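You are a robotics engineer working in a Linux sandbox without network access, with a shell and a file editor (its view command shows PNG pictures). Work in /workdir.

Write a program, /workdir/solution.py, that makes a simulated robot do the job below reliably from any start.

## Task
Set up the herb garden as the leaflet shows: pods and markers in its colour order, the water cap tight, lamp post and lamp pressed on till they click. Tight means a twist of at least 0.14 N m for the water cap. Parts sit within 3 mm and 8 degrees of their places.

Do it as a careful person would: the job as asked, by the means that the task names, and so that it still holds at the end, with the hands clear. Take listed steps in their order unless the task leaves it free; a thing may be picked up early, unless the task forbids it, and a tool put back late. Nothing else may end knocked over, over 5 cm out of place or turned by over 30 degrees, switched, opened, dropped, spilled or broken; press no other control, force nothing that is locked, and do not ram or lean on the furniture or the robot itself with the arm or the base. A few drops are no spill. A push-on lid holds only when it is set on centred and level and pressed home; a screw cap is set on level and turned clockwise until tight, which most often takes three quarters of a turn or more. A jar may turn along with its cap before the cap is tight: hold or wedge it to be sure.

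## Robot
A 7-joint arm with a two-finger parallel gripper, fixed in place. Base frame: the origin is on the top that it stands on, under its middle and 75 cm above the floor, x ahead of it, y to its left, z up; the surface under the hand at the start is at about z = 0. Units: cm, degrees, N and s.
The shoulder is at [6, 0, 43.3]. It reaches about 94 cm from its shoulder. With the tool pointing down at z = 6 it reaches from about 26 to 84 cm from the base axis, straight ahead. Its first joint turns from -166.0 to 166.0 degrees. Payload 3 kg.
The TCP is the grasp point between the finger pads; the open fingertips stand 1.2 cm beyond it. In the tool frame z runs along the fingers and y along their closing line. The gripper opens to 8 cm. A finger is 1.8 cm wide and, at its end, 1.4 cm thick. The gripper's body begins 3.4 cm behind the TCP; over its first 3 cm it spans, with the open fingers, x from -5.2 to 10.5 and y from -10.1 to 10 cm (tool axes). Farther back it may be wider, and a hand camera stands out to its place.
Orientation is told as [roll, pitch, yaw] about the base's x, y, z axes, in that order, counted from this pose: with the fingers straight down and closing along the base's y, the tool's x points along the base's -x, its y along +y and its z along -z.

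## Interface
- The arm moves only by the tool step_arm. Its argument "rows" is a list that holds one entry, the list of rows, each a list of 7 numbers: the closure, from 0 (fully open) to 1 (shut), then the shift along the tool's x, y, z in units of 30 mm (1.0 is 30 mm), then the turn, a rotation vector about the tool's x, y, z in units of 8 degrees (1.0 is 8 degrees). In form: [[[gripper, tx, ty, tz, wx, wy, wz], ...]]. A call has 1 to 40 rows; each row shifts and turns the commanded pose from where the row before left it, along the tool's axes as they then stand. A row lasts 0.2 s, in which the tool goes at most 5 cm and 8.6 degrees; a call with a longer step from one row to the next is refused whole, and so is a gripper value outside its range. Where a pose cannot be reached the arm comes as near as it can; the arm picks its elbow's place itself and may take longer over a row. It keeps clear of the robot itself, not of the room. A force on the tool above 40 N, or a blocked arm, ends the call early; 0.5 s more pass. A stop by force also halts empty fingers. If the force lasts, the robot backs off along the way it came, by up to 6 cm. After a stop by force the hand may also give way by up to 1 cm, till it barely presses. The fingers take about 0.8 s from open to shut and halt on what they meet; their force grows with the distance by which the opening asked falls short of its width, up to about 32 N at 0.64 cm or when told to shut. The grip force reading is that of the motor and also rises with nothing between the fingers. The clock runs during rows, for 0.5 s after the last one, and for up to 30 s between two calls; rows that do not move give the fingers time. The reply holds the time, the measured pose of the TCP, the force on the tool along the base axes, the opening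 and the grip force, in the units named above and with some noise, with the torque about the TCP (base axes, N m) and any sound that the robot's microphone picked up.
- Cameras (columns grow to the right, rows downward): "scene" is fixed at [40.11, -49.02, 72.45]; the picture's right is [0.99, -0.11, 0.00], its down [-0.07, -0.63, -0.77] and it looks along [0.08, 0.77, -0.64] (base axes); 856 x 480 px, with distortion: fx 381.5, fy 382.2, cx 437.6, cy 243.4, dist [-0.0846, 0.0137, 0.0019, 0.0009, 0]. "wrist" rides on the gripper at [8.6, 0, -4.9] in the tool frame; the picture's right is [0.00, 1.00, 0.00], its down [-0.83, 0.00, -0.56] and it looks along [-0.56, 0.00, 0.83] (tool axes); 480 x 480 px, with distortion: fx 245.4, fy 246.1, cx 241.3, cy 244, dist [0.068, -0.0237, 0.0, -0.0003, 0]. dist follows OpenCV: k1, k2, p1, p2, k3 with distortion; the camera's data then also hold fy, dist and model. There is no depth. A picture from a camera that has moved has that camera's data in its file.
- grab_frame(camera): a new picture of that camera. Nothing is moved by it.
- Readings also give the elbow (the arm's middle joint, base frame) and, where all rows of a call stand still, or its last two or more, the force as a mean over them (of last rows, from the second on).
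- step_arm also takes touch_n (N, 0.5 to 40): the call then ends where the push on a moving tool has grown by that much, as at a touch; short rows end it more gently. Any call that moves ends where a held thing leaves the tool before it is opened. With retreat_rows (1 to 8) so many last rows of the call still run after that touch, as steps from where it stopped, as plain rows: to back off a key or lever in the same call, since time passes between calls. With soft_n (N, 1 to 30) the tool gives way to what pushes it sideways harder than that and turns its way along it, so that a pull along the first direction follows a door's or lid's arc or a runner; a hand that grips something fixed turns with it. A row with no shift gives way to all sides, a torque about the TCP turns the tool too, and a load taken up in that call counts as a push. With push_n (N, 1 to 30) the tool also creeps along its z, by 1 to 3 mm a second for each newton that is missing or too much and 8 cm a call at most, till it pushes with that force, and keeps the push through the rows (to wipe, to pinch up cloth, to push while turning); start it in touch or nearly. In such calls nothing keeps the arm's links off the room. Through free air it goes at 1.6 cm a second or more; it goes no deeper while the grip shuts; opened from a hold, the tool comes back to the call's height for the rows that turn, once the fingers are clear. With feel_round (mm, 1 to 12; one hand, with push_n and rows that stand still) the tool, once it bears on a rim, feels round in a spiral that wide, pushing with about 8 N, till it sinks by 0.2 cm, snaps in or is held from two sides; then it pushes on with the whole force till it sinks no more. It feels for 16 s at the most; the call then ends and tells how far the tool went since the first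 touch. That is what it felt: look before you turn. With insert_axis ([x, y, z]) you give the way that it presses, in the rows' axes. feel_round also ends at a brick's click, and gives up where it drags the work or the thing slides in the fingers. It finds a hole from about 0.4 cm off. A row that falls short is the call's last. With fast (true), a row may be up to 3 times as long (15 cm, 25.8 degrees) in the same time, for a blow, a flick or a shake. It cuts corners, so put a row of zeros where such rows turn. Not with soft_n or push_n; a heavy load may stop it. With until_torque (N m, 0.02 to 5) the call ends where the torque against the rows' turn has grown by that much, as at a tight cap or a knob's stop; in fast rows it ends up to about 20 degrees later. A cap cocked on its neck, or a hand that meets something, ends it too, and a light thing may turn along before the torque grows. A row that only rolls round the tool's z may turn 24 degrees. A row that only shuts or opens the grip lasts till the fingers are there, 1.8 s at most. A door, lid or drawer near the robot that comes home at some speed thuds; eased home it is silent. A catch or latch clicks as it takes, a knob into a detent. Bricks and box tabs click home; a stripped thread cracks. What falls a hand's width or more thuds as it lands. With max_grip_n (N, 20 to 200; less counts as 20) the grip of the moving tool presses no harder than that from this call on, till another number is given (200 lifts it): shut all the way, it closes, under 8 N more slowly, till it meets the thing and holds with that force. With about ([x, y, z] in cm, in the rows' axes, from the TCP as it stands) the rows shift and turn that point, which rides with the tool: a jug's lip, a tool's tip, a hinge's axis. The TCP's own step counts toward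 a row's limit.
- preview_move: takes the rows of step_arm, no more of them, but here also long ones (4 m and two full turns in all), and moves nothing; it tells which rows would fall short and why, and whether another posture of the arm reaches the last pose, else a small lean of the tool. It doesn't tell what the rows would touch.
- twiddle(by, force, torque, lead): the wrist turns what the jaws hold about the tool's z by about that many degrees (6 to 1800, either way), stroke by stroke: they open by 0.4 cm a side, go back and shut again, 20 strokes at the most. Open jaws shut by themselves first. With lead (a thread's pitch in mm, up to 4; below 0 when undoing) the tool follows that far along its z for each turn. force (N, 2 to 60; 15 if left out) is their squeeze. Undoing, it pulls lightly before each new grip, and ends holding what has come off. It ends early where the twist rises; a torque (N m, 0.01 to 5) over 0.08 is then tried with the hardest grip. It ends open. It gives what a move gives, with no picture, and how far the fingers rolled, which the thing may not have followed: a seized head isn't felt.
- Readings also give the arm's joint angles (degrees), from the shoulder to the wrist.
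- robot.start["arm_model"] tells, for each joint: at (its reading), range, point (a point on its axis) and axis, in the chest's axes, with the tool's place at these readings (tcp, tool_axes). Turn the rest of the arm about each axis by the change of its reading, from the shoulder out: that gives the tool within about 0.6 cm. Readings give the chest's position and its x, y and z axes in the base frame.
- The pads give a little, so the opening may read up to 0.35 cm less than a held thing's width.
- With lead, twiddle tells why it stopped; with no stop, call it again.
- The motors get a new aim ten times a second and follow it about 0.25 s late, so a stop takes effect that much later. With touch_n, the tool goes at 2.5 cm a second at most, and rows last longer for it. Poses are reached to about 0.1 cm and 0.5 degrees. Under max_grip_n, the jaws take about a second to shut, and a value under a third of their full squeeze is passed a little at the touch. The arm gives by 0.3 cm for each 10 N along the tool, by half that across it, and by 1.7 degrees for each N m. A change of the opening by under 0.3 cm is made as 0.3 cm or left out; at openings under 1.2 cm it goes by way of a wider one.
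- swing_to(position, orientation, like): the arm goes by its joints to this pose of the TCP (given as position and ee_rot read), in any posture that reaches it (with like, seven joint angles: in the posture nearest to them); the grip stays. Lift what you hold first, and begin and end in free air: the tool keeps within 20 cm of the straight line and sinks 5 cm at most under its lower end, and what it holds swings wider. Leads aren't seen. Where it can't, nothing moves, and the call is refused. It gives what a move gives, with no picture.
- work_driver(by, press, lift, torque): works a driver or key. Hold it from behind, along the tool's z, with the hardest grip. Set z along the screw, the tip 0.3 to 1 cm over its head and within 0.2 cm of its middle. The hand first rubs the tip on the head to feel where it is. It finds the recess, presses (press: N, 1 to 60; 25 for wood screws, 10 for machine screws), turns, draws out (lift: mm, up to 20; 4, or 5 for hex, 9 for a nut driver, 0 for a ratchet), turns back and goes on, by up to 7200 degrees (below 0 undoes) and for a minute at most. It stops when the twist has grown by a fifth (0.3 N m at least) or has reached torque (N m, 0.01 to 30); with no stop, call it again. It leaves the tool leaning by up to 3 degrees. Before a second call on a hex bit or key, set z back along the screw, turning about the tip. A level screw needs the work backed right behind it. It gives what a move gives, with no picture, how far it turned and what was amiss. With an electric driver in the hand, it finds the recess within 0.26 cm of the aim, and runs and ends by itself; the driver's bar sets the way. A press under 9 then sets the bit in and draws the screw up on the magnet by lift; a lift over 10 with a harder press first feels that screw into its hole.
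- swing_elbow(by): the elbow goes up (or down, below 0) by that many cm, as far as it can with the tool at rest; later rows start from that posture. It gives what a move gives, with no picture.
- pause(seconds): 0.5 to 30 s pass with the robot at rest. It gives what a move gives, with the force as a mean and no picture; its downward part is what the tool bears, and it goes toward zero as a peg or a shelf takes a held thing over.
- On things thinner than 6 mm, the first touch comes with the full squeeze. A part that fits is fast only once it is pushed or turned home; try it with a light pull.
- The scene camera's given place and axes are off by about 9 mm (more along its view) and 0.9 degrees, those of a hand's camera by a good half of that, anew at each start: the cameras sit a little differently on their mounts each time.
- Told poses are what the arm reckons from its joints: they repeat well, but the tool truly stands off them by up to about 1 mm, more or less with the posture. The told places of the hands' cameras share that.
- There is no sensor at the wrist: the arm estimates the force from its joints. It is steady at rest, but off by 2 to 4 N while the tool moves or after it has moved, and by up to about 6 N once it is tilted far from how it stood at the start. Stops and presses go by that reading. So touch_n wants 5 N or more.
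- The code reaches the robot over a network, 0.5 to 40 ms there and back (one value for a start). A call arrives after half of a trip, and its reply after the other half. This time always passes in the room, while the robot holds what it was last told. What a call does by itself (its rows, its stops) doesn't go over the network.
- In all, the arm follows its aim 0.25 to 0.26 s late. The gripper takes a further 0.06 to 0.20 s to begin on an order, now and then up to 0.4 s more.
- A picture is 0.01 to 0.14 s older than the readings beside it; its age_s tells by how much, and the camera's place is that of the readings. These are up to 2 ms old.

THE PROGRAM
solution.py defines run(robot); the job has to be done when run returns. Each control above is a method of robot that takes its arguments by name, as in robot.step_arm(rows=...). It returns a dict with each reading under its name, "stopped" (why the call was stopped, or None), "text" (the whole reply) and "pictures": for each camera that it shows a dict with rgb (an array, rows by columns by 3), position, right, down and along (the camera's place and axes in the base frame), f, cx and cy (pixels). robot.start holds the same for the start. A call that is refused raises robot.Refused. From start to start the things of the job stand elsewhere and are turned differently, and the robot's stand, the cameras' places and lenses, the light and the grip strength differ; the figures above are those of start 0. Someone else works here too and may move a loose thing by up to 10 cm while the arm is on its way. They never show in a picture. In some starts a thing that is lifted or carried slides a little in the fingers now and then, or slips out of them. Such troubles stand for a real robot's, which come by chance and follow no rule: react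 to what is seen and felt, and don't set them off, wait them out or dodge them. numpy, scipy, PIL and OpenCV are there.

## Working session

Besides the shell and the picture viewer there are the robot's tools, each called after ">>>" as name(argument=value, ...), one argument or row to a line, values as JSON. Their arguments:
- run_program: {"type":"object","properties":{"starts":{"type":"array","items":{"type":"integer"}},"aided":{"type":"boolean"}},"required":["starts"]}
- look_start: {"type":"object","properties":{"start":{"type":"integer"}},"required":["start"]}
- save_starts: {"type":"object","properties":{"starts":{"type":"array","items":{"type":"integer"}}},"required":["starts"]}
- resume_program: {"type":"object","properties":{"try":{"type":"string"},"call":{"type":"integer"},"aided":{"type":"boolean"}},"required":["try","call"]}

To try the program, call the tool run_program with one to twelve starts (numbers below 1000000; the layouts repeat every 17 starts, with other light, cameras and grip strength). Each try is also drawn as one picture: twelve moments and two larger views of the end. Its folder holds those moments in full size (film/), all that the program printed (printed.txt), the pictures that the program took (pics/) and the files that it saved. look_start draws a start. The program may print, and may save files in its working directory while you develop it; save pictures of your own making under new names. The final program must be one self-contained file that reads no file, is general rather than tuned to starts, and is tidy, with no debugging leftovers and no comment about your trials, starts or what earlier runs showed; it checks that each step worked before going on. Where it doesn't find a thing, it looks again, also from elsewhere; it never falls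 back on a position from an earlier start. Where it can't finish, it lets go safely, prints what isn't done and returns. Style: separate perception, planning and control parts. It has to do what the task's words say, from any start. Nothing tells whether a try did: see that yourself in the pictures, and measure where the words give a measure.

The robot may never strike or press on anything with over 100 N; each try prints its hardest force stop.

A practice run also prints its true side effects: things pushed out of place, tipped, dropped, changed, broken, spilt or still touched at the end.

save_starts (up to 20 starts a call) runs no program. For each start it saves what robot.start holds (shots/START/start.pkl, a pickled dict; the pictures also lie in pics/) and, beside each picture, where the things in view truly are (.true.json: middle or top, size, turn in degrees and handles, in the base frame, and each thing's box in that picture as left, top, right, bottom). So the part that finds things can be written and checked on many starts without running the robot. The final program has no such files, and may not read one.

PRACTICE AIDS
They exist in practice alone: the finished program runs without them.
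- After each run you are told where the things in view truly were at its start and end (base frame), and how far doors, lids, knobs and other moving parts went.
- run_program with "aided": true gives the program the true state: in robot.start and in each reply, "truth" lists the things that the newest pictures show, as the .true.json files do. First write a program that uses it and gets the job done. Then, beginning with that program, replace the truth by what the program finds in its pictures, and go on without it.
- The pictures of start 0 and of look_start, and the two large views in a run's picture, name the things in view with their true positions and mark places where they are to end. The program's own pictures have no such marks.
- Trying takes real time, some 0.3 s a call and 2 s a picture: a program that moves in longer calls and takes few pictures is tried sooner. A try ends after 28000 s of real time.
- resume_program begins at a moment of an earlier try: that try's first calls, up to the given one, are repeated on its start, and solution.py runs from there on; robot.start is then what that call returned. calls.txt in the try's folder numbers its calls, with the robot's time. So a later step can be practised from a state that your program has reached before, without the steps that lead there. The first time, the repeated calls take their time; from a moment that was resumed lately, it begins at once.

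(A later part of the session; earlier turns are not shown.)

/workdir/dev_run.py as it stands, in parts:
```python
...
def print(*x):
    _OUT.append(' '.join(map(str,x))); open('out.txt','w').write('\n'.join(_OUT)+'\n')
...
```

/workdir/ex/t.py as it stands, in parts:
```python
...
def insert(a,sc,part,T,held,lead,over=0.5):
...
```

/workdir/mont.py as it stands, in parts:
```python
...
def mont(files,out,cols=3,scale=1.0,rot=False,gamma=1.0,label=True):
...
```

```bash
cd /workdir; cat src/50_planning.py src/60_control.py
```

```text
# ======================================================================================
# Planning
# ======================================================================================

HAND_MARGIN, FINGER_MARGIN, ARM_MARGIN, SWING_MARGIN = 0.3, 0.15, 1.0, 1.3
JOINT_WEIGHT = np.array([1.0, 1.0, 1.0, 1.0, 0.7, 0.7, 0.4])


@dataclass
class Grasp:
    pose: Pose                  # the tool in the part's frame
    width: float
    merit: float


@dataclass
class Access:
    """A way of the tool from free air down to a pose, and the postures in which the arm can go it."""
    way: list
    postures: np.ndarray


@dataclass
class Transfer:
    grasp: Grasp
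    opening: float
    pick: Access
    goal: Pose
    place: Access
    score: float


@functools.lru_cache(None)
def fingers(opening):
    return Cloud(finger_skin(opening), cell=1.3)


def opening_for(kind, width):
    return round(min(width + 2 * kind.spare, FULL_OPENING), 1)


def contact_points(solid, heading):
    """Where the two pads meet a solid when they close along its y turned by heading; and the width."""
    z = spaced(-solid.half[2], solid.half[2], 0.05 if heading % 90 else 0.1)
    outline = (np.array([[0, solid.half[0], 0]]) @ about(2, heading).T if solid.round else
               loft_skin([(-solid.half[0], solid.half[0], -solid.half[1], solid.half[1], 0)] * 2, 0.15))
    along = outline @ about(2, heading)[:, 1]
    side = np.array([p + h * Z for p in outline[along > along.max() - 1e-3] for h in z])
    return solid.pose(side), solid.pose(side * [-1, -1, 1]), 2 * along.max()


def grip_span(side, p, R):
    """The extent of the contact that lies well inside the pad, for each TCP place p."""
    local = (side - p[:, None]) @ R
    x, z = local[..., 0], local[..., 2]
    on_pad = (abs(x) < 0.78) & (abs(z - PAD_MIDDLE) < PAD_HALF - 0.08)
    extent = [np.where(on_pad, v, -9).max(1) - np.where(on_pad, v, 9).min(1) for v in (x, z)]
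    return np.where(on_pad.any(1), np.hypot(*extent), 0)


@functools.lru_cache(None)
def grasps_of(kind):
    """The ways to hold a kind of part. Round parts may be held from any side; one side is listed."""
    body = Obstacles(kind.solids)
    headings = [(0, 0)] if kind.round else itertools.product([a + b for a in kind.across for b in (0, 180)], kind.skews)
    found = []
    for (across, skew), solid in itertools.product(headings, [kind.solids[k] for k in kind.holds]):
        if skew and across % 180:
            continue
        left, right, width = contact_points(solid, across + skew)
        top = solid.pose.p[2] + solid.half[2]
        reach = 0 if kind.round else solid.half[0 if across % 180 == 0 else 1]
        step = 0.06 if skew else 0.2 if reach < 0.5 else 0.3
        sideways = [-0.4, 0, 0.4] if kind.round else spaced(-reach - 0.6, reach + 0.6, step)
        heights = top + np.r_[np.arange(0.8, -0.6, -max(step, 0.2)), np.arange(-0.8, -min(3.0, 2 * solid.half[2]), -0.6)]
        p = np.array([(u, 0, h) for u in sideways for h in heights]) @ about(2, across + skew).T
        for pitch in kind.pitches:
            R = about(2, across + skew) @ about(1, pitch) @ DOWN
            span = np.minimum(grip_span(left, p, R), grip_span(right, p, R))
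            off_middle = np.hypot(*(p + PAD_MIDDLE * R[:, 2])[:, :2].T)
            merit = (np.minimum(span, 1.3) - 4 * np.exp(-span / 0.35) - 0.5 * off_middle
                     - abs(pitch) / 50 - abs(skew) / 25)
            usable = np.flatnonzero((span > 0.25) & (span < (1.05 if skew else 9)))
            axes = np.broadcast_to(R, (len(usable), 3, 3))
            free = body.clearance(HAND, p[usable], axes, 1.0) > 0.6
            free &= body.clearance(fingers(round(width + 0.4, 1)), p[usable], axes, 0.3) > 0.1
            found += [Grasp(Pose(p[k], R), width, merit[k]) for k in usable[free]]
    return found


def ease_of(obstacles, p, R, opening):
    """A score for how freely the hand stands at each pose; minus infinity where it does not fit."""
    ease = np.full(len(p), -np.inf)
    body = body_room(p, R)
    k = np.flatnonzero(body > 0)
    tips = obstacles.clearance(fingers(opening), p[k], R[k], 1.0)
    k, tips = k[tips > FINGER_MARGIN], tips[tips > FINGER_MARGIN]
    hand = obstacles.clearance(HAND, p[k], R[k], 2.5)
    ease[k] = np.where(hand > HAND_MARGIN, -6 * np.exp(-hand / 0.7) - 6 * np.exp(-tips / 0.2)
                       - 2 * np.exp(-body[k] / 0.3), -np.inf)
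    return ease


def posture_cost(q):
    """Postures near joint limits, with a lying upper arm or a twisted elbow cost more."""
    return (60 * np.exp(-joint_room(q) / 8) + 0.5 * np.maximum(abs(q[:, 2]) - 45, 0) + 3 * np.maximum(q[:, 3] - 158, 0)
            + 1.5 * np.maximum(-q[:, 1] - 25, 0) + 25 * np.exp(-(q[:, 1] / 4) ** 2))


def arm_room(obstacles, q):
    """The clearance of the arm's links from the room and from the hand's camera."""
    centres, radii = arm_balls(q)
    R, elbow, _, tcp = link_frames(q)
    camera = tcp + R[6] @ (CAMERA.p - Z)
    own = (np.linalg.norm(centres - camera[:, None], axis=2) - radii - 2.0).min(1)
    return np.minimum.reduce([(obstacles.distance(centres) - radii).min(1), own, obstacles.distance(elbow) - 8])


def bearable(q):
    return (joint_room(q) > 3) & (q[..., 1] > -60) & (abs(q[..., 2]) < 125)


def swingable(q):
    return bearable(q) & (q[..., 3] < 164.5)


def strain_of(p, R):
    """For each pose and each family of postures, the cost of the easiest one; infinite if there is none."""
    q, index = solve_postures(p, R, 6.0)
    keep = bearable(q) & (family_of(q) >= 0)
    q, index = q[keep], index[keep]
    strain = np.full((len(p), 3), np.inf)
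    np.minimum.at(strain, (index, family_of(q)), posture_cost(q))
    return strain / 50


def sound_postures(obstacles, tool, step=4.0):
    q = postures(tool, step)
    q = q[swingable(q)]
    return q[arm_room(obstacles, q) > ARM_MARGIN] if len(q) else q


def along(way, step, turn_step):
    """The poses along a way, with no longer steps than given."""
    poses = [way[0]]
    for a, b in zip(way, way[1:]):
        shift, angle = a.gap_to(b)
        count = int(np.ceil(max(shift / step, angle / turn_step, 1e-6)))
        poses += [a.toward(b, (k + 1) / count) for k in range(count)]
    return poses


def followers(obstacles, way):
    """The postures at a way's first pose from which the arm can follow it with little self-motion."""
    poses = along(way, 2.0, 8.0)
    first = q = sound_postures(obstacles, poses[0], 3.0)
    for pose in poses[1:]:
        every = postures(pose, 1.0)
        if not len(q) or not len(every):
            return first[:0]
        change = np.linalg.norm(every - q[:, None], axis=2)
        q = every[change.argmin(1)]
        keep = (change.min(1) < 22) & (joint_room(q) > 2.5) & (arm_room(obstacles, q) > ARM_MARGIN)
        first, q = first[keep], q[keep]
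    return first


def find_access(obstacles, tool, opening, kind, part_pose, depth, family):
    """A way between a pose at a part and free air, for the open hand and for the hand with the part."""
    held = tool.inv() * part_pose
    drawn = tool.moved((depth + 0.6) * Z)
    outward = unit((tool.p - SHOULDER) * [1, 1, 0])
    at = stacked([tool])
    hand_limit = min(0.8 * obstacles.clearance(HAND, *at, 1.0)[0], 0.7)
    finger_limit = min(0.8 * obstacles.clearance(fingers(opening), *at, 1.0)[0], 0.4)
    rise = max(7.0 - depth, 2.0)
    legs = [Z, unit(Z + 0.5 * outward), unit(Z - tool.R[:, 2]), unit(Z + outward), unit(Z + 0.6 * Y), unit(Z - 0.6 * Y)]
    upright = turn_of(turn_onto(tool.R[:, 2], -Z))
    rightings = (0, 0.8) if 10 < np.linalg.norm(upright) < 35 else (0,)
    for righting, length, leg in itertools.product(rightings, (rise, rise + 4, rise / 2), legs):
        way = [drawn.moved(length * leg).turned(turn(righting * upright)), drawn, tool]
        if not (family_of(sound_postures(obstacles, way[0])) == family).any():
            continue
        poses = along(way, 0.5, 3.0)
        p, R = stacked(poses)
        carried = stacked([t * held for t in along(way[:2], 0.5, 3.0)])
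        hand, tips = obstacles.clearance(HAND, p, R, 2.0), obstacles.clearance(fingers(opening), p, R, 2.0)
        load = obstacles.clearance(kind.cloud, *carried, 2.0)
        body = body_room(p, R)
        if (body.min() > 0 and hand.min() > hand_limit and tips.min() > finger_limit
                and load.min() > 0.25 and min(hand[0], tips[0], load[0], body[0]) > SWING_MARGIN):
            q = followers(obstacles, way)
            q = q[family_of(q) == family]
            if len(q):
                return Access(way, q)
    return None


class Site:
    """The poses of the tool at a part, with a score for each grasp, each family of postures and each side."""

    def __init__(self, obstacles, kind, part_poses, depth, grasps, bias):
        self.obstacles, self.kind, self.depth, self.grasps = obstacles, kind, depth, grasps
        self.part_poses, self.bias = part_poses, bias
        self.scores = np.zeros((len(grasps), 3, len(part_poses)))
        self.rated = np.zeros(len(grasps), bool)
        self.accesses = {}

    def best(self):
        return self.scores.max(2)

    def rate(self, indices):
        indices = indices[~self.rated[indices]]
        self.rated[indices] = True
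        openings = np.array([opening_for(self.kind, self.grasps[k].width) for k in indices])
        sp, sR = stacked(self.part_poses)
        for opening in set(openings):
            ks = indices[openings == opening]
            gp, gR = stacked([self.grasps[k].pose for k in ks])
            p, R = np.einsum('sij,gj->gsi', sR, gp) + sp, sR[None] @ gR[:, None]
            p, R = p.reshape(-1, 3), R.reshape(-1, 3, 3)
            scores = np.repeat((ease_of(self.obstacles, p, R, opening) - self.bias(p, R))[:, None], 3, 1)
            fit = np.isfinite(scores[:, 0])
            scores[fit] -= strain_of(p[fit] + max(self.depth + 2.0, 5.0) * Z, R[fit])
            self.scores[ks] = scores.reshape(len(ks), -1, 3).transpose(0, 2, 1)

    def access(self, k, family):
        """The access for a grasp from its best side; if there is none, that side and its like are marked down."""
        side = self.scores[k, family].argmax()
        if (k, family, side) not in self.accesses:
            grasp, pose = self.grasps[k], self.part_poses[side]
            self.accesses[k, family, side] = find_access(self.obstacles, pose * grasp.pose, opening_for(self.kind, grasp.width),
                                                         self.kind, pose, self.depth, family)
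        if self.accesses[k, family, side] is None:
            alike = [j for j, g in enumerate(self.grasps) if np.array_equal(g.pose.R, self.grasps[k].pose.R)]
            self.scores[alike, family, side] -= 1.0
            self.scores[k, family, side] = -np.inf
        return self.accesses[k, family, side], self.part_poses[side]


def awkwardness(p, R):
    """The arm is most at ease with the camera toward its base."""
    inward = unit((SHOULDER - p) * [1, 1, 0])
    return 0.3 * (1 - (R[:, :, 0] * inward).sum(1))


def sides_of(kind, pose):
    if not kind.round:
        return [pose]
    if pose.R[2, 2] > 0.7 or pose.R[2, 2] < -0.7:
        return [pose * Pose(R=about(2, a)) for a in range(0, 360, 10)]
    level = unit(np.cross(Z, pose.R[:, 2]))
    pose = Pose(pose.p, np.c_[np.cross(level, pose.R[:, 2]), level, pose.R[:, 2]])
    return [pose * Pose(R=about(2, a + b)) for a in (0, 180) for b in (0, -10, 10)]


def plan_transfer(scene, part, goals, lead, worst=-np.inf, banned=()):
    """The best grasp with which a part can be taken and set down at one of the goals."""
    kind, obstacles = part.kind, scene.obstacles(without=part)
    grasps = grasps_of(kind)
    merits = np.array([g.merit for g in grasps])

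    def shunned(p, R):
        near = [(np.linalg.norm(p - t.p, axis=1) < 2) & ((R * t.R).sum((1, 2)) > 2.95) for t in banned]
        return awkwardness(p, R) + 3 * np.sum(near, axis=0)

    pick = Site(obstacles, kind, sides_of(kind, part.pose), part.depth, grasps, shunned)
    place = Site(obstacles, kind, [s for goal in goals for s in sides_of(kind, goal)], lead, grasps, shunned)
    failures = 0
    while failures < 60:
        by_family = merits[:, None] + pick.best() + place.best()
        totals = by_family.max(1)
        order = np.argsort(-totals)
        k = order[0]
        if totals[k] <= worst:
            break
        unrated = next((site for site in (pick, place) if not site.rated[k]), None)
        if unrated:
            hopeful = order[(totals[order] > worst) & (pick.rated[order] == (unrated is place)) & ~unrated.rated[order]]
            unrated.rate(hopeful[:max(4, 300 // len(unrated.part_poses))])
            continue
        family = by_family[k].argmax()
        way_in, side = pick.access(k, family)
        way_out, goal = place.access(k, family) if way_in else (None, None)
        if way_out:
            spin = part.pose.inv() * side
            grasp = Grasp(spin * grasps[k].pose, grasps[k].width, grasps[k].merit)
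            return Transfer(grasp, opening_for(kind, grasp.width), way_in, goal * spin.inv(), way_out, totals[k])
        failures += 1
    return None


def gentle_stops(a, b):
    """The ends of the pieces into which a swing is cut so that a load hardly sways in any."""
    share = np.linspace(0, 1, 9)[:, None]
    for count in range(1, 6):
        stops = np.linspace(a, b, count + 1)
        ups = [link_frames(s + share * (t - s))[0][6][:, 2] for s, t in zip(stops, stops[1:])]
        if all((up * unit(up[0] + share * (up[-1] - up[0]))).sum(1).min() > np.cos(np.radians(6.5)) for up in ups):
            break
    return list(stops[1:])


class Router:
    """Finds swings of the arm that keep the hand, its load and the links off all things."""

    def __init__(self, obstacles, opening, load=None):
        self.obstacles = obstacles
        self.clouds = [HAND, fingers(opening)] + ([load] if load else [])
        self.loaded = load is not None
        self.random = np.random.default_rng(0)
        self.refused = []

    def room(self, q):
        R, _, _, p = link_frames(q)
        room = np.minimum(arm_room(self.obstacles, q), body_room(p, R[6]) + SWING_MARGIN)
        for cloud in self.clouds:
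            if room.min() > 0:
                room = np.minimum(room, self.obstacles.clearance(cloud, p, R[6], 3.5))
        return room

    def is_free(self, a, b):
        """Whether the swing from a to b is short and keeps more clearance the farther it is from its ends."""
        travel = abs(b - a) @ [0.9, 0.9, 0.7, 0.7, 0.4, 0.4, 0.25]
        share = np.linspace(0, 1, int(travel / 2.0) + 3)
        q = a + share[:, None] * (b - a)
        p = link_frames(q)[3]
        if (np.linalg.norm(p - p[0] - share[:, None] * (p[-1] - p[0]), axis=1).max() > 14
                or p[:, 2].min() < min(p[0, 2], p[-1, 2]) - 3):
            return False
        if len(q) > 12 and self.room(q[3:-3:6]).min() < 0.3:
            return False
        room = self.room(q)
        needed = np.minimum.reduce([np.full(len(q), SWING_MARGIN), room[0] - 0.2 + 0.1 * share * travel,
                                    room[-1] - 0.2 + 0.1 * (1 - share) * travel])
        return bool((room >= needed).all() and room.min() > 0)

    def via(self, a, b):
        """A random posture in free air, more or less between two others."""
        share = self.random.uniform(-0.1, 1.1)
        middle = a + np.clip(share, 0, 1) * (b - a)
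        tool = tool_at(middle)
        if self.random.random() < 0.3:
            q = middle + self.random.normal(0, 15, 7)
        else:
            shift = self.random.normal(0, 3, 3) + self.random.uniform(0, 14) * Z
            shift += self.random.uniform(0, 1) * max(34 - off_axis(tool.p), 0) * unit((tool.p - SHOULDER) * [1, 1, 0])
            upright = turn(self.random.uniform(0, 0.8) * turn_of(turn_onto(tool.R[:, 2], -Z)))
            options = postures(tool.moved(shift).turned(upright), 6.0)
            options = options[swingable(options)]
            if not len(options):
                return None
            q = options[(abs(options - middle) @ JOINT_WEIGHT + posture_cost(options)).argmin()]
        sound = swingable(q) and all(abs(q - other).max() >= 8 for other in self.refused)
        if self.loaded and family_of(a) == family_of(b) != family_of(q):
            return None
        return q if sound and self.room(q[None])[0] > 2 * SWING_MARGIN else None

    def route(self, start, goals):
        """Postures that lead from the start to one of the goals, or None."""
        for q in self.refused:
            goals = goals[abs(goals - q).max(1) >= 8]
        if not len(goals):
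            return None
        goals = goals[np.argsort(abs(goals - start) @ JOINT_WEIGHT * 0.3 + posture_cost(goals))]
        distinct = [goals[0]]
        for q in goals:
            if len(distinct) < 3 and abs(q - np.array(distinct)).max(1).min() > 35:
                distinct.append(q)
        for goal in distinct:
            if self.is_free(start, goal):
                return self.stops([start, goal])
            trees = [[start]], [[goal]]
            for _ in range(70):
                q = self.via(start, goal)
                if q is None:
                    continue
                links = []
                for tree in trees:
                    near = sorted(tree, key=lambda path: abs(path[-1] - q) @ JOINT_WEIGHT + 40 * len(path))[:2]
                    links.append(next((path for path in near if self.is_free(path[-1], q)), None))
                    if links[-1]:
                        tree.append(links[-1] + [q])
                if all(links):
                    return self.stops(links[0] + [q] + links[1][::-1])
        return None

    def stops(self, path):
        for k in range(len(path) - 2, 0, -1):
            if len(path) > 3 and self.is_free(path[k - 1], path[k + 1]):
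                path = path[:k] + path[k + 1:]
        return [q for a, b in zip(path, path[1:]) for q in (gentle_stops(a, b) if self.loaded else [b])]


# ======================================================================================
# Control
# ======================================================================================

class Trouble(Exception):
    """A step did not go as planned."""


def reading_pose(reply):
    return Pose(reply['position'], Rotation.from_euler('xyz', reply['ee_rot'], degrees=True).as_matrix() @ DOWN)


class Arm:
    """Moves the arm, and keeps track of the pose that it was last told (its aim)."""

    def __init__(self, robot):
        self.robot = robot
        self.note(robot.start)
        self.aim = self.tool
        self.closure = 1 - self.gap / FULL_OPENING

    def note(self, reply):
        self.reply = reply
        self.tool = reading_pose(reply)
        self.q = np.array(reply['joint angles'], float)
        self.gap = float(reply['finger_gap'])
        self.force = np.array(reply['contact_force'], float)

    def rows_through(self, poses):
        rows = []
        for a, b in zip(poses, poses[1:]):
            step = a.inv() * b
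            rows.append([float(v) for v in (np.clip(self.closure, 0, 1), *(step.p / 3), *(turn_of(step.R) / 8))])
        return rows

    def still(self, count):
        return self.rows_through([self.aim] * (count + 1))

    def run(self, rows, **options):
        self.note(self.robot.step_arm(rows=[rows], **options))

    def follow(self, poses, **options):
        """Goes through the poses, one a row. False if it was stopped or fell short."""
        poses = [self.aim] + list(poses)
        for k in range(0, len(poses) - 1, 40):
            stretch = poses[k:k + 41]
            self.run(self.rows_through(stretch), **options)
            shift, angle = self.tool.gap_to(stretch[-1])
            if self.reply['stopped'] or shift > 0.6 or angle > 2.5:
                self.aim = self.tool
                return False
            self.aim = stretch[-1]
        return True

    def glide(self, way, step=1.2, **options):
        return self.follow(along([self.aim] + list(way), step, min(5.0, 8 * step))[1:], **options)

    def can_glide(self, way):
        rows = self.rows_through(along([self.aim] + list(way), 2.0, 7.0))
        return 'every row is in reach' in self.robot.preview_move(rows=[rows[:40]])['text']

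    def settle(self, target, point=(0, 0, 0), tolerance=0.04):
        """Trims the aim till the point (tool frame) stands where it would with the tool at the target."""
        for _ in range(4):
            error = target(point) - self.tool(point)
            if np.linalg.norm(error[:2]) < tolerance and abs(error[2]) < 2 * tolerance:
                break
            self.follow([self.aim.moved(0.7 * error)] * 2)

    def swing(self, q):
        target = tool_at(q)
        angles = Rotation.from_matrix(target.R @ DOWN).as_euler('xyz', degrees=True)
        self.note(self.robot.swing_to(position=target.p.tolist(), orientation=angles.tolist(), like=q.tolist()))
        shift, angle = self.tool.gap_to(target)
        arrived = not self.reply['stopped'] and shift < 0.6 and angle < 2.5
        self.aim = target if arrived else self.tool
        return arrived

    def trace(self, q):
        """Takes the tool along the way of a swing by rows; the arm then picks its posture itself."""
        travel = abs(q - self.q) @ [1.0, 1.0, 1.0, 1.0, 0.5, 0.5, 0.5]
        way = [tool_at(s) for s in np.linspace(self.q, q, int(travel / 6) + 2)[1:]]
        return self.can_glide(way) and self.glide(way, 2.5)

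    def open_to(self, opening):
        self.closure = 1 - opening / FULL_OPENING
        if abs(self.gap - opening) > 0.1:
            self.run(self.still(2))

    def shut(self):
        self.closure = 1.0
        self.run(self.still(3))
```

```bash
cd /workdir; cat dev_world.py dev_run.py ex/t.py ex/a.py olib.py fit0.py lm.py mont.py build.sh lib.py
```

```text
def known_scene(things,dy=0):
    """Development only: the scene from known places."""
    sc=Scene(Pose((36.2,15.7+dy,8.8)))
    n=unit([-26.5,0,19.3]); lean=about(1,np.degrees(np.arctan2(19.3,26.5)))
    sc.fixtures=[box(-30,70,-60,100,-5,0),box(13,65,-22.3+dy,53.7+dy,0,1.2),box(16.5,19.5,-13.3+dy,6.7+dy,1.2,2.9),box(15.7,19.3,17.4+dy,22+dy,1.2,3.6),
      box(20.8,24.2,-19.5+dy,-16.1+dy,1.2,3.6),box(65,90,-80,100,0,150),box(-0.5,4,-21.3,21.3,0,33).placed(Pose((45,15.7+dy,1.2),lean))]
    for i,c in enumerate(('yellow','green','purple','red')): sc.parts.append(Part(MARKER,Pose((18,-10.8+5*i+dy,1.4)),c,1.5))
    sc.parts+=[Part(GAUGE,Pose((22.5,-17.8+dy,1.2)),depth=2.4),Part(CAP,Pose((17.5,11.2+dy,1.2))),Part(POST,Pose((17.5,19.7+dy,1.2)),depth=2.4),Part(LAMP,Pose((24.5,8.7+dy,1.2)))]
    for k,x,y,z in things: sc.parts.append(Part(k,Pose((x,y,z))))
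    return sc
START2=[(POT,13.9,36,1.2),(POT,31,41,1.2),(POT,26.2,49.6,1.2),(POT,41.1,47.1,1.2),(POD,22.4,42.9,1.2),(POD,21.7,26.7,1.2),(POD,13.7,46,1.2),(POD,23.9,34.9,1.2),
 (DOME,28,-11.1,1.2),(DOME,28.6,-18.4,1.2),(DOME,39.5,-9.6,1.2),(DOME,46.9,-18.1,1.2)]
def describe(t):
    R=t.R; z=R[:,2]; y=R[:,1]
    yaw=np.degrees(np.arctan2(-y[0],y[1])); L=about(2,-yaw)@R
    return 'p=%s yaw %.0f pitch %.0f roll %.0f'%(t.p.round(2),yaw,np.degrees(np.arctan2(-L[0,2],-L[2,2])),np.degrees(np.arcsin(y[2])))
def rooms(sc,part,t,opening):
    O=sc.obstacles(part); a=stacked([t])
    return 'hand %.2f tips %.2f body %.2f'%(O.clearance(HAND,*a,3)[0],O.clearance(fingers(opening),*a,3)[0],body_room(*a)[0])
def tell(sc,part,T):
    if T is None: print(part,'NO PLAN'); return
    print(part,'score %.2f merit %.2f width %.2f'%(T.score,T.grasp.merit,T.grasp.width))
    for n,a in(('pick',T.pick),('place',T.place)):
        q=a.postures[posture_cost(a.postures).argmin()]
        print('   ',n,describe(a.way[-1]),rooms(sc,part,a.way[-1],T.opening),'leg',(a.way[0].p-a.way[1].p).round(1),len(a.postures),q.round())
def TP(p,yaw,pitch,roll=0): return Pose(p,about(2,yaw)@about(0,roll)@about(1,pitch)@DOWN)
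import pickle,time
np.set_printoptions(suppress=True,linewidth=180,precision=2)
LOG=[]
import builtins,signal,os
LIMIT=600
def _late(*a): builtins.print('WATCHDOG',flush=True); os._exit(3)
signal.signal(signal.SIGALRM,_late); signal.alarm(LIMIT)
_OUT=[]
def print(*x):
    _OUT.append(' '.join(map(str,x))); open('out.txt','w').write('\n'.join(_OUT)+'\n')
def st(a,tag=''):
    r=a.reply; print('%6.1f'%r['time_s'],tag,describe(a.tool),'err',(a.tool.p-a.aim.p).round(2),'F',r['contact_force'],'M',r['moment'],'gap',r['finger_gap'],r['gripper_force'],[l.replace("the force on the tool changed by as much as was asked; the commanded pose now lies on the row's line, as far along as the tool got",'TOUCH') for l in r['text'].split('\n') if l.split(':')[0] not in KEYS and not l.startswith('joints allow')] or '')
KEYS=('time_s','position','ee_rot','contact_force','moment','finger_gap','gripper_force','joint angles','elbow','chest position','chest axes')
def snap(a,tag='',cam='wrist',**extra):
    r=a.robot.grab_frame(camera=cam)
    LOG.append(dict(tag=tag,tool=(a.tool.p,a.tool.R),gap=a.gap,q=a.q,pic=r['pictures'][cam],truth=r.get('truth'),**extra)); pickle.dump(LOG,open('log.pkl','wb')); print('       pic',len(LOG)-1,tag)
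    return r
def goto(a,sc,goals,part=None,load=None):
    O=sc.obstacles(part)
    if isinstance(goals,Pose): goals=sound_postures(O,goals)
    R=Router(O,round(a.gap,1),load); n=0
    for _ in range(6):
        path=R.route(a.q,goals)
        assert path is not None,'no route'
        for q in path:
            n+=1
            try: ok=a.swing(q)
            except a.robot.Refused as e:
                q0=a.q; ok=a.trace(q); print('   refused',q0,q.round(),'trace',ok,a.q)
                if not ok: R.refused.append(q)
            if not ok or abs(a.q-q).max()>20: print('   swing off',ok,q.round(),a.q,a.reply['stopped']); break
        if a.tool.gap_to(tool_at(goals[0]))[0]<0.6 and a.tool.gap_to(tool_at(goals[0]))[1]<2.5 and abs(goals-a.q).max(1).min()<20: break
    else: raise Exception('refused')
    print('%6.1f'%a.reply['time_s'],'swung',n,a.q)
def load_of(kind,held): return Cloud(held(kind.cloud.points.reshape(-1,3)))
def pick(a,sc,part,T):
    a.open_to(T.opening); w=T.pick.way
    goto(a,sc,T.pick.postures); snap(a,'hover %s'%part)
    if not a.can_glide(w[1:]): print('CANNOT',a.robot.preview_move(rows=[a.rows_through(along([a.aim]+w[1:],2,7))])['text'])
    pre=w[2].moved(max(2.0,part.depth+.6)*Z)
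    if not a.glide([pre],0.6,touch_n=8): st(a,'BLOCKED')
    a.settle(pre)
    if not a.glide([a.aim.moved(w[2].p-pre.p)],0.2,touch_n=6): st(a,'BLOCKED2')
    a.shut(); st(a,'shut')
    held=a.tool.inv()*part.pose
    if not a.glide([w[1]],0.25) or not a.glide([w[0]],0.8): st(a,'BLOCKED3')
    snap(a,'held %s'%part,held=(held.p,held.R))
    return held
def insert(a,sc,part,T,held,lead,over=0.5):
    w=T.place.way; G=T.goal*held.inv()
    goto(a,sc,T.place.postures,part,load_of(part.kind,held)); snap(a,'over %s'%part,held=(held.p,held.R))
    if not a.can_glide(w[1:]): print('CANNOT2')
    E=G.moved((lead+0.5)*Z)
    if not a.glide([E],0.8): st(a,'BLOCKED4')
    a.settle(E,held.p); snap(a,'entry %s'%part,held=(held.p,held.R))
    A=a.aim; ds=[0]
    while ds[-1]<lead+.5+over: ds.append(ds[-1]+(0.12 if ds[-1]<2.2 or ds[-1]>lead-0.4 else 0.25))
    a.follow([A.moved(-d*Z) for d in ds[1:]],touch_n=6); left=a.tool(held.p)[2]-T.goal.p[2]; st(a,'insert left %.2f'%left)
    if left>lead-0.35 and lead>0.6:
        a.run(a.still(3),push_n=8,feel_round=4,insert_axis=(a.aim.R.T@-Z).tolist()); a.aim=a.tool; left=a.tool(held.p)[2]-T.goal.p[2]; st(a,'feel left %.2f'%left)
    return left
def release(a,sc,part,T):
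    a.open_to(T.opening); w=T.place.way
    if not a.glide([a.aim.moved(2*Z)],0.5) or not a.glide(w[1::-1] if w[1].p[2]>a.aim.p[2] else w[:1],1.0): st(a,'BLOCKED5')
    part.pose=T.goal; r=snap(a,'after %s'%part)
    for t in r.get('truth') or []:
        if np.linalg.norm(np.array(t['centre'][:2])-T.goal.p[:2])<2: print('      truth',t['name'],t['centre'],t['yaw'],t['tilt'],t['foot_top_z'],'goal',T.goal.p)
def move(a,sc,part,goals,lead,**k):
    T=plan_transfer(sc,part,goals,lead); tell(sc,part,T)
    held=pick(a,sc,part,T); insert(a,sc,part,T,held,lead,**k); release(a,sc,part,T); part.depth=lead
def survey(a,sc):
    for p,yaw,pitch in (((38,15,30),0,30),((38,15,26),70,25),((38,15,26),-70,25),((36,24,22),0,10),((38,4,22),0,10),((30,38,24),45,30),((36,-12,24),-30,30)):
        goto(a,sc,TP(p,yaw,pitch)); snap(a,'survey')

def state(stage):
    sc=known_scene(START2,-0.05); P=sc.parts
    for p in P[:4]: p.pose=p.pose.moved(0.1*Y)
    for i,h in enumerate(HOLES):
        P[8+i].pose=sc.trough*Pose(h-4.4*Z); P[12+i].pose=sc.trough*Pose(h-4.0*Z)
        if stage>4: P[16+i].pose=sc.trough*Pose(h+.2*Z)
        if stage>5: P[i].pose=sc.trough*Pose(SLOTS[[2,0,3,1][i]]-1.7*Z)
    return sc
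def run(robot):
    a=Arm(robot); sc=known_scene([],2.5); sc.parts=[Part(POST,Pose((17.5,y,1.2))) for y in (19.7,22,24.7)]; sc.fixtures.append(box(5,50,-30,60,0,11))
    LOG.append(dict(tag='start',pic=robot.start['pictures']['wrist'],truth=robot.start.get('truth'),tool=(a.tool.p,a.tool.R),gap=a.gap,q=a.q))
    seen={}
    for p,yaw,pitch in (((38,15,30),0,30),((40,5,22),0,15),((36,-12,24),-30,30),((38,20,25),-70,25),((38,10,25),70,25),((33,30,26),100,15),((28,42,25),45,30)):
        goto(a,sc,TP(p,yaw,pitch)); r=snap(a,'survey')
        for t in r.get('truth') or []:
            if t.get('tilt',0)>45: seen[tuple(t['centre'])]=t
    for c in list(seen)[:3]:
        az=np.degrees(np.arctan2(c[1],c[0]-6))
        try: goto(a,sc,TP((c[0],c[1],14.5),az,5)); snap(a,'hover '+seen[c]['name'])
        except Exception as e: print(e)
import numpy as np, cv2, pickle, json, glob
from scipy.spatial.transform import Rotation as Rot
from scipy.optimize import least_squares
R0=np.diag([-1.,1,-1])
def rot_of(e): return Rot.from_euler('xyz',e,degrees=True).as_matrix()@R0
class Cam:
    def __init__(s,pic,d=None):
        s.rgb=pic.get('rgb'); s.pic=pic
        R=np.array([pic['right'],pic['down'],pic['along']],float).T
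        u,_,vt=np.linalg.svd(R); s.R0=u@vt; s.p0=np.array(pic['position'],float)
        s.K=np.array([[pic['f'],0,pic['cx']],[0,pic['fy'],pic['cy']],[0,0,1.]]); s.D=np.array(pic['dist'],float)
        s.set(np.zeros(6) if d is None else d)
    def set(s,d):
        s.R=s.R0@Rot.from_rotvec(d[3:6]).as_matrix(); s.p=s.p0+s.R0@d[:3]
    def proj(s,P):
        c=(np.atleast_2d(P)-s.p)@s.R; x=c[:,0]/c[:,2]; y=c[:,1]/c[:,2]; r=x*x+y*y
        k1,k2,p1,p2,k3=s.D; f=1+k1*r+k2*r*r+k3*r**3
        return np.c_[s.K[0,0]*(x*f+2*p1*x*y+p2*(r+2*x*x))+s.K[0,2], s.K[1,1]*(y*f+p1*(r+2*y*y)+2*p2*x*y)+s.K[1,2]]
    def ray(s,uv):
        n=cv2.undistortPoints(np.array(uv,float).reshape(-1,1,2),s.K,s.D).reshape(-1,2)
        return np.c_[n,np.ones(len(n))]@s.R.T
    def onz(s,uv,z):
        r=s.ray(uv); return s.p+r*((z-s.p[2])/r[:,2])[:,None]
    def plane(s,o,ex,ey,nx,ny):
        g=np.mgrid[0:ny,0:nx]; P=np.array(o)+g[1].reshape(-1,1)*np.array(ex)+g[0].reshape(-1,1)*np.array(ey)
        uv=s.proj(P).reshape(ny,nx,2).astype(np.float32)
        return cv2.remap(s.rgb,uv[...,0],uv[...,1],cv2.INTER_CUBIC)
def load_pic(f):
    p=json.load(open(f[:-4]+'.json')); p['rgb']=cv2.imread(f)[...,::-1].copy(); return p
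def grid_img(cam,c,ex,ey,w,h,ppc=40,gamma=0.8,lab=(0,0)):
    """picture warped on the plane through c; ex right, ey down; 1 cm ticks"""
    ex=np.array(ex,float); ey=np.array(ey,float)
    im=cam.plane(np.array(c)-ex*w/2-ey*h/2,ex/ppc,ey/ppc,int(w*ppc),int(h*ppc))
    im=(255*(im/255.)**gamma).astype(np.uint8)[...,::-1].copy()
    ov=im.copy()
    a=np.dot(c,ex); b=np.dot(c,ey)
    for i in range(int(np.ceil(a-w/2)),int(a+w/2)+1):
        u=int(round((i-a+w/2)*ppc)); cv2.line(ov,(u,0),(u,im.shape[0]),(255,255,0),1); cv2.putText(im,str(int(i*np.sign(ex.sum()))),(u+1,10),0,0.35,(0,255,255),1)
    for i in range(int(np.ceil(b-h/2)),int(b+h/2)+1):
        u=int(round((i-b+h/2)*ppc)); cv2.line(ov,(0,u),(im.shape[1],u),(255,255,0),1); cv2.putText(im,str(int(i*np.sign(ey.sum()))),(1,u-1),0,0.35,(0,255,255),1)
    return cv2.addWeighted(im,0.8,ov,0.2,0)
from olib import *
import sys
def circle(c,r,n):
    a=np.arange(n)*2*np.pi/n; d=np.c_[np.cos(a),np.sin(a),0*a]; return np.array(c)+r*d,d
def rect(c,hx,hy,n):
    P=[];D=[]
    for s in(-1,1):
        for t in np.linspace(-1,1,n)*0.7: P.append([c[0]+s*hx,c[1]+t*hy,c[2]]); D.append([s,0,0])
        for t in np.linspace(-1,1,3)*0.4: P.append([c[0]+t*hx,c[1]+s*hy,c[2]]); D.append([0,s,0])
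    return np.array(P),np.array(D,float)
names='y0 pitch r sx shx shy px py phx phy gx gy gr nx ny nz nr'.split()
m0=np.array([15,7.333,2.05,-4.75,0.28,0.75,4.85,4,0.65,1.15,4.2,-14.8,0.65,-2.2,-14.8,1.2,1.0])
def model(m):
    m=dict(zip(names,m)); parts=[]
    for i in range(4):
        y=15-i*m['pitch']; parts+= [circle([0,y,0],m['r'],40),rect([m['sx'],y,0],m['shx'],m['shy'],6)]
    parts+=[rect([m['px'],m['py'],0],m['phx'],m['phy'],8),circle([m['gx'],m['gy'],0],m['gr'],20),circle([m['nx'],m['ny'],m['nz']],m['nr'],24)]
    return np.vstack([p[0] for p in parts]),np.vstack([p[1] for p in parts])
def world(x):
    P,D=model(x[10:]); R=Rot.from_rotvec([0,0,x[9]]).as_matrix(); return P@R.T+x[6:9],D@R.T
def measure(c,P,D,w):
    uv=c.proj(P); T=np.cross([0,0,1.],D); t=c.proj(P+0.01*T)-uv; n=np.c_[t[:,1],-t[:,0]]; n/=np.linalg.norm(n,axis=1)[:,None]
    n*=np.sign(((c.proj(P+0.01*D)-uv)*n).sum(1))[:,None]
    s=np.arange(-w-1,w+1.01,0.25); q=(uv[:,None]+n[:,None]*s[None,:,None]).astype(np.float32)
    pr=cv2.remap(c.gray,q[...,0],q[...,1],cv2.INTER_CUBIC)
    g=(pr[:,4:]-pr[:,:-4]); s=s[2:-2]
    g=cv2.GaussianBlur(g,(5,1),1.0)
    k=g[:,1:-1].argmax(1)+1; i=np.arange(len(k)); a,b,cc=g[i,k-1],g[i,k],g[i,k+1]
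    off=s[k]+0.25*np.clip(0.5*(a-cc)/np.minimum(a-2*b+cc,-1e-6),-1,1)
    ok=(b>8)&(b>=a)&(b>=cc)&(uv>4).all(1)&(uv<475).all(1)&(pr[:,-1]>60)
    return ok,uv+n*off[:,None],n
def fit(cams,x,free,ws=(10,8,5,3,2,1.5,1.5)):
    for c in cams: c.gray=cv2.cvtColor(c.rgb,cv2.COLOR_RGB2GRAY).astype(np.float32)
    for it,w in enumerate(ws):
        fr=np.arange(10) if w>3 else free
        P,D=world(x); M=[]
        for c in cams: c.set(x[:6]); M.append(measure(c,P,D,w))
        def res(z):
            y=x.copy(); y[fr]=z; P,D=world(y); out=[]
            for c,(ok,q,n) in zip(cams,M):
                c.set(y[:6]); out.append(((c.proj(P[ok])-q[ok])*n[ok]).sum(1))
            return np.concatenate(out+[y[:3]/0.5*0.3,y[3:6]/0.01*0.3])
        r=least_squares(res,x[fr],loss='cauchy',f_scale=max(0.3,w/5),x_scale='jac'); x[fr]=r.x
    print('n',len(r.fun),'mad',np.median(abs(r.fun)).round(3))
    print('he',x[:3].round(3),np.degrees(x[3:6]).round(2),'pose',x[6:9].round(3),np.degrees(x[9]).round(2)); print({a:round(float(b),3) for a,b in zip(names,x[10:])})
    # per view shift
    for c,(ok,q,n) in zip(cams,M):
        P,D=world(x); c.set(x[:6])
        rr=least_squares(lambda d:((c.proj(P[ok]+[d[0],d[1],d[2]])-q[ok])*n[ok]).sum(1),np.zeros(3),loss='cauchy',f_scale=0.3)
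        print('  view',ok.sum(),rr.x.round(3),np.median(abs(rr.fun)).round(3))
    return x
if __name__=='__main__':
    L=pickle.load(open('runs/003_start2/log.pkl','rb'))
    cams=[Cam(L[i]['pic']) for i in (11,12,13,14,15,16,18)]
    x=np.r_[np.zeros(6),36.2,15.7,8.9,0,m0]
    fit(cams,x,np.r_[0:10,11:len(x)],(14,12,10,8,5,3,2,1.5,1.5))
    cams=[Cam(load_pic(f'runs/002_start0/pics/{i:03d}_wrist.png')) for i in (2,5,7,10,12,14,22,25,27,29,31,34,36)]
    x=np.r_[np.zeros(6),36.2,15.7,8.9,0,m0]
    x=fit(cams,x,np.r_[0:10,11:len(x)],(14,12,10,8,5,3,2,1.5,1.5)); np.save('tmp/he0.npy',x[:6])
"""lm.py run ids... : montage of logged pictures"""
import sys,pickle,glob,cv2,numpy as np,argparse
from mont import mont
a=argparse.ArgumentParser(); a.add_argument('run'); a.add_argument('ids',nargs='*',type=int); a.add_argument('-c',type=int,default=4); a.add_argument('-s',type=float,default=0.8); a.add_argument('-g',type=float,default=0.8); a.add_argument('-w',default='0,0,480,480')
a=a.parse_args(); d=sorted(glob.glob('runs/*'))[-1] if a.run=='-' else glob.glob(f'runs/{int(a.run):03d}_*')[0]
L=pickle.load(open(d+'/log.pkl','rb')); x,y,w,h=map(int,a.w.split(',')); ims=[]
for i in a.ids or range(len(L)):
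    im=L[i]['pic']['rgb'][...,::-1]
    im=im[y:y+h,x:x+w] if im.shape[1]==480 else cv2.resize(im,(w,w*480//856))
    im=cv2.resize((255*(im/255.)**a.g).astype(np.uint8),None,fx=a.s,fy=a.s,interpolation=cv2.INTER_CUBIC if a.s>1 else cv2.INTER_AREA)
    cv2.putText(im,f"{i} {L[i]['tag']}",(3,13),0,0.45,(0,255,255),1); ims.append(im)
mont(ims,'tmp/m.png',a.c)
import sys,cv2,numpy as np,glob,os
def mont(files,out,cols=3,scale=1.0,rot=False,gamma=1.0,label=True):
    ims=[]
    for f in files:
        im=cv2.imread(f) if isinstance(f,str) else f
        if rot: im=im[::-1,::-1].copy()
        if gamma!=1: im=(255*(im/255.)**gamma).astype(np.uint8)
        if scale!=1: im=cv2.resize(im,None,fx=scale,fy=scale,interpolation=cv2.INTER_CUBIC if scale>1 else cv2.INTER_AREA)
        if label and isinstance(f,str): cv2.putText(im,os.path.basename(f)[:-4],(4,14),0,0.5,(0,255,255),1)
        ims.append(im)
    h=max(i.shape[0] for i in ims); w=max(i.shape[1] for i in ims)
    ims=[cv2.copyMakeBorder(i,0,h-i.shape[0],0,w-i.shape[1],0) for i in ims]
    while len(ims)%cols: ims.append(np.zeros_like(ims[0]))
    cv2.imwrite(out,np.vstack([np.hstack(ims[i:i+cols]) for i in range(0,len(ims),cols)]))
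if __name__=='__main__':
    import argparse
    a=argparse.ArgumentParser(); a.add_argument('dir'); a.add_argument('ids',nargs='+'); a.add_argument('-c',type=int,default=3); a.add_argument('-s',type=float,default=1); a.add_argument('-r',action='store_true'); a.add_argument('-g',type=float,default=1); a.add_argument('-o',default='tmp/m.png')
    a=a.parse_args()
    fs=[glob.glob(f'{a.dir}/pics/{int(i):03d}_*.png')[-1] for i in a.ids]
    mont(fs,a.o,a.c,a.s,a.r,a.g)
#!/bin/bash
# build.sh [dev script]: solution.py from src (plus the development helpers)
cd /workdir
if [ -z "$1" ]; then cat src/[0-9]*.py > solution.py; else cat src/[0-9]*.py dev_world.py dev_run.py "$@" > solution.py; fi
python3 -m py_compile solution.py && wc -l solution.py
import glob,time,sys,pickle
for _f in sorted(glob.glob('/workdir/src/[0-9]*.py')): exec(compile(open(_f).read(),_f,'exec'))
exec(open('/workdir/dev_world.py').read())
np.set_printoptions(suppress=True,linewidth=180,precision=2)
```

```bash
cd /workdir; python3 -c "
import pickle
for r in ['020_start6','020_start11','010_start2','015_start2','018_start2','019_start2']:
    try:
        L=pickle.load(open('runs/'+r+'/log.pkl','rb'))
    except Exception as e:
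        print(r,e); continue
    print(r,len(L),[ (i,l['tag']) for i,l in enumerate(L)])
L=pickle.load(open('runs/020_start6/log.pkl','rb'))
print({k:(v if k!='rgb' else v.shape) for k,v in L[1]['pic'].items()})
print(L[1]['truth'][:3])
s=pickle.load(open('shots/0/start.pkl','rb'))
print(s.keys()); print({k:(v if k!='rgb' else v.shape) for k,v in s['pictures']['scene'].items()})
"; ls shots/0 shots/0/* | head -20
```

```text
020_start6 11 [(0, 'start'), (1, 'survey'), (2, 'survey'), (3, 'survey'), (4, 'survey'), (5, 'survey'), (6, 'survey'), (7, 'survey'), (8, 'hover net pot'), (9, 'hover seed pod'), (10, 'hover pod dome')]
020_start11 10 [(0, 'start'), (1, 'survey'), (2, 'survey'), (3, 'survey'), (4, 'survey'), (5, 'survey'), (6, 'survey'), (7, 'survey'), (8, 'hover net pot'), (9, 'hover pod dome')]
010_start2 47 [(0, 'survey'), (1, 'survey'), (2, 'survey'), (3, 'survey'), (4, 'survey'), (5, 'survey'), (6, 'survey'), (7, 'hover net pot'), (8, 'held net pot'), (9, 'over net pot'), (10, 'entry net pot'), (11, 'after net pot'), (12, 'hover net pot'), (13, 'held net pot'), (14, 'over net pot'), (15, 'entry net pot'), (16, 'after net pot'), (17, 'hover net pot'), (18, 'held net pot'), (19, 'over net pot'), (20, 'entry net pot'), (21, 'after net pot'), (22, 'hover net pot'), (23, 'held net pot'), (24, 'over net pot'), (25, 'entry net pot'), (26, 'after net pot'), (27, 'hover pod'), (28, 'held pod'), (29, 'over pod'), (30, 'entry pod'), (31, 'after pod'), (32, 'hover pod'), (33, 'held pod'), (34, 'over pod'), (35, 'entry pod'), (36, 'after pod'), (37, 'hover pod'), (38, 'held pod'), (39, 'over pod'), (40, 'entry pod'), (41, 'after pod'), (42, 'hover pod'), (43, 'held pod'), (44, 'over pod'), (45, 'entry pod'), (46, 'after pod')]
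015_start2 46 [(0, 'hover dome'), (1, 'held dome'), (2, 'over dome'), (3, 'entry dome'), (4, 'after dome'), (5, 'hover dome'), (6, 'held dome'), (7, 'over dome'), (8, 'entry dome'), (9, 'after dome'), (10, 'hover dome'), (11, 'held dome'), (12, 'over dome'), (13, 'entry dome'), (14, 'after dome'), (15, 'hover dome'), (16, 'held dome'), (17, 'over dome'), (18, 'entry dome'), (19, 'after dome'), (20, 'view'), (21, 'hover yellow marker'), (22, 'held yellow marker'), (23, 'over yellow marker'), (24, 'entry yellow marker'), (25, 'after yellow marker'), (26, 'hover green marker'), (27, 'held green marker'), (28, 'over green marker'), (29, 'entry green marker'), (30, 'after green marker'), (31, 'hover green marker'), (32, 'held green marker'), (33, 'over green marker'), (34, 'entry green marker'), (35, 'after green marker'), (36, 'hover purple marker'), (37, 'held purple marker'), (38, 'over purple marker'), (39, 'entry purple marker'), (40, 'after purple marker'), (41, 'hover purple marker'), (42, 'held purple marker'), (43, 'over purple marker'), (44, 'entry purple marker'), (45, 'after purple marker')]
018_start2 7 [(0, 'view'), (1, 'hover float gauge'), (2, 'held float gauge'), (3, 'over float gauge'), (4, 'entry float gauge'), (5, 'after float gauge'), (6, 'gauge')]
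019_start2 27 [(0, 'hover water cap'), (1, 'held water cap'), (2, 'over water cap'), (3, 'entry water cap'), (4, 'after water cap'), (5, 'cap'), (6, 'over cap'), (7, 'twiddled'), (8, 'twiddled'), (9, 'cap done'), (10, 'hover lamp post'), (11, 'held lamp post'), (12, 'over lamp post'), (13, 'entry lamp post'), (14, 'after lamp post'), (15, 'post'), (16, 'pressed'), (17, 'hover lamp'), (18, 'held lamp'), (19, 'over lamp'), (20, 'entry lamp'), (21, 'lamp in'), (22, 'after lamp'), (23, 'lamp'), (24, 'pressed'), (25, 'scene'), (26, 'end')]
{'position': array([32.92, 14.89, 38.51]), 'right': array([-0.0018,  1.    ,  0.0015]), 'down': array([0.9972, 0.0016, 0.0742]), 'along': array([ 0.0742,  0.0015, -0.9972]), 'f': 245.4, 'cx': 241.3, 'cy': 244.0, 'fy': 246.1, 'dist': array([ 0.068 , -0.0237,  0.    , -0.0003,  0.    ]), 'model': 'radial', 'age_s': 0.035, 'rgb': (480, 480, 3)}
[{'name': 'net pot', 'centre': [7.1, 49.2, 2.3], 'size': [5.2, 5.2, 5.8], 'yaw': 94.0, 'tilt': 83, 'foot_top_z': [-1.7, 6.3]}, {'name': 'seed pod', 'centre': [14.9, 34.7, 4.6], 'size': [3.3, 3.3, 6.8], 'yaw': -39.0, 'tilt': 0, 'foot_top_z': [1.2, 8.0]}, {'name': 'pod dome', 'centre': [32.1, -6.1, 3.4], 'size': [4.4, 4.4, 4.4], 'yaw': 43.0, 'tilt': 0, 'foot_top_z': [1.2, 5.6]}]
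dict_keys(['stopped', 'text', 'time_s', 'position', 'ee_rot', 'contact_force', 'moment', 'finger_gap', 'gripper_force', 'joint angles', 'elbow', 'chest position', 'chest axes', 'pictures', 'arm_model'])
{'position': array([ 40.11, -49.02,  72.45]), 'right': array([ 0.9941, -0.1083,  0.    ]), 'down': array([-0.0689, -0.6322, -0.7717]), 'along': array([ 0.0836,  0.7672, -0.6359]), 'f': 381.5, 'cx': 437.6, 'cy': 243.4, 'fy': 382.2, 'dist': array([-0.0846,  0.0137,  0.0019,  0.0009,  0.    ]), 'model': 'radial', 'age_s': 0.044, 'rgb': (480, 856, 3)}
shots/0/start.pkl

shots/0:
pics
start.pkl

shots/0/pics:
000_scene.json
000_scene.png
000_scene.true.json
000_wrist.json
000_wrist.png
000_wrist.true.json
```

```bash
cd /workdir; python3 lm.py 20 -c 4 -s 0.82 -g 0.9; ls runs/020_start11; python3 - <<'E'
import sys,pickle,cv2,numpy as np
sys.path.insert(0,'.')
from mont import mont
L=pickle.load(open('runs/020_start6/log.pkl','rb'))
ims=[cv2.resize(l['pic']['rgb'][...,::-1],None,fx=.82,fy=.82,interpolation=cv2.INTER_AREA) for l in L]
mont(ims,'tmp/m6.png',4)
E
```

```text
calls.txt
film
film.png
log.pkl
out.txt
pics
printed.txt
solution.py
```

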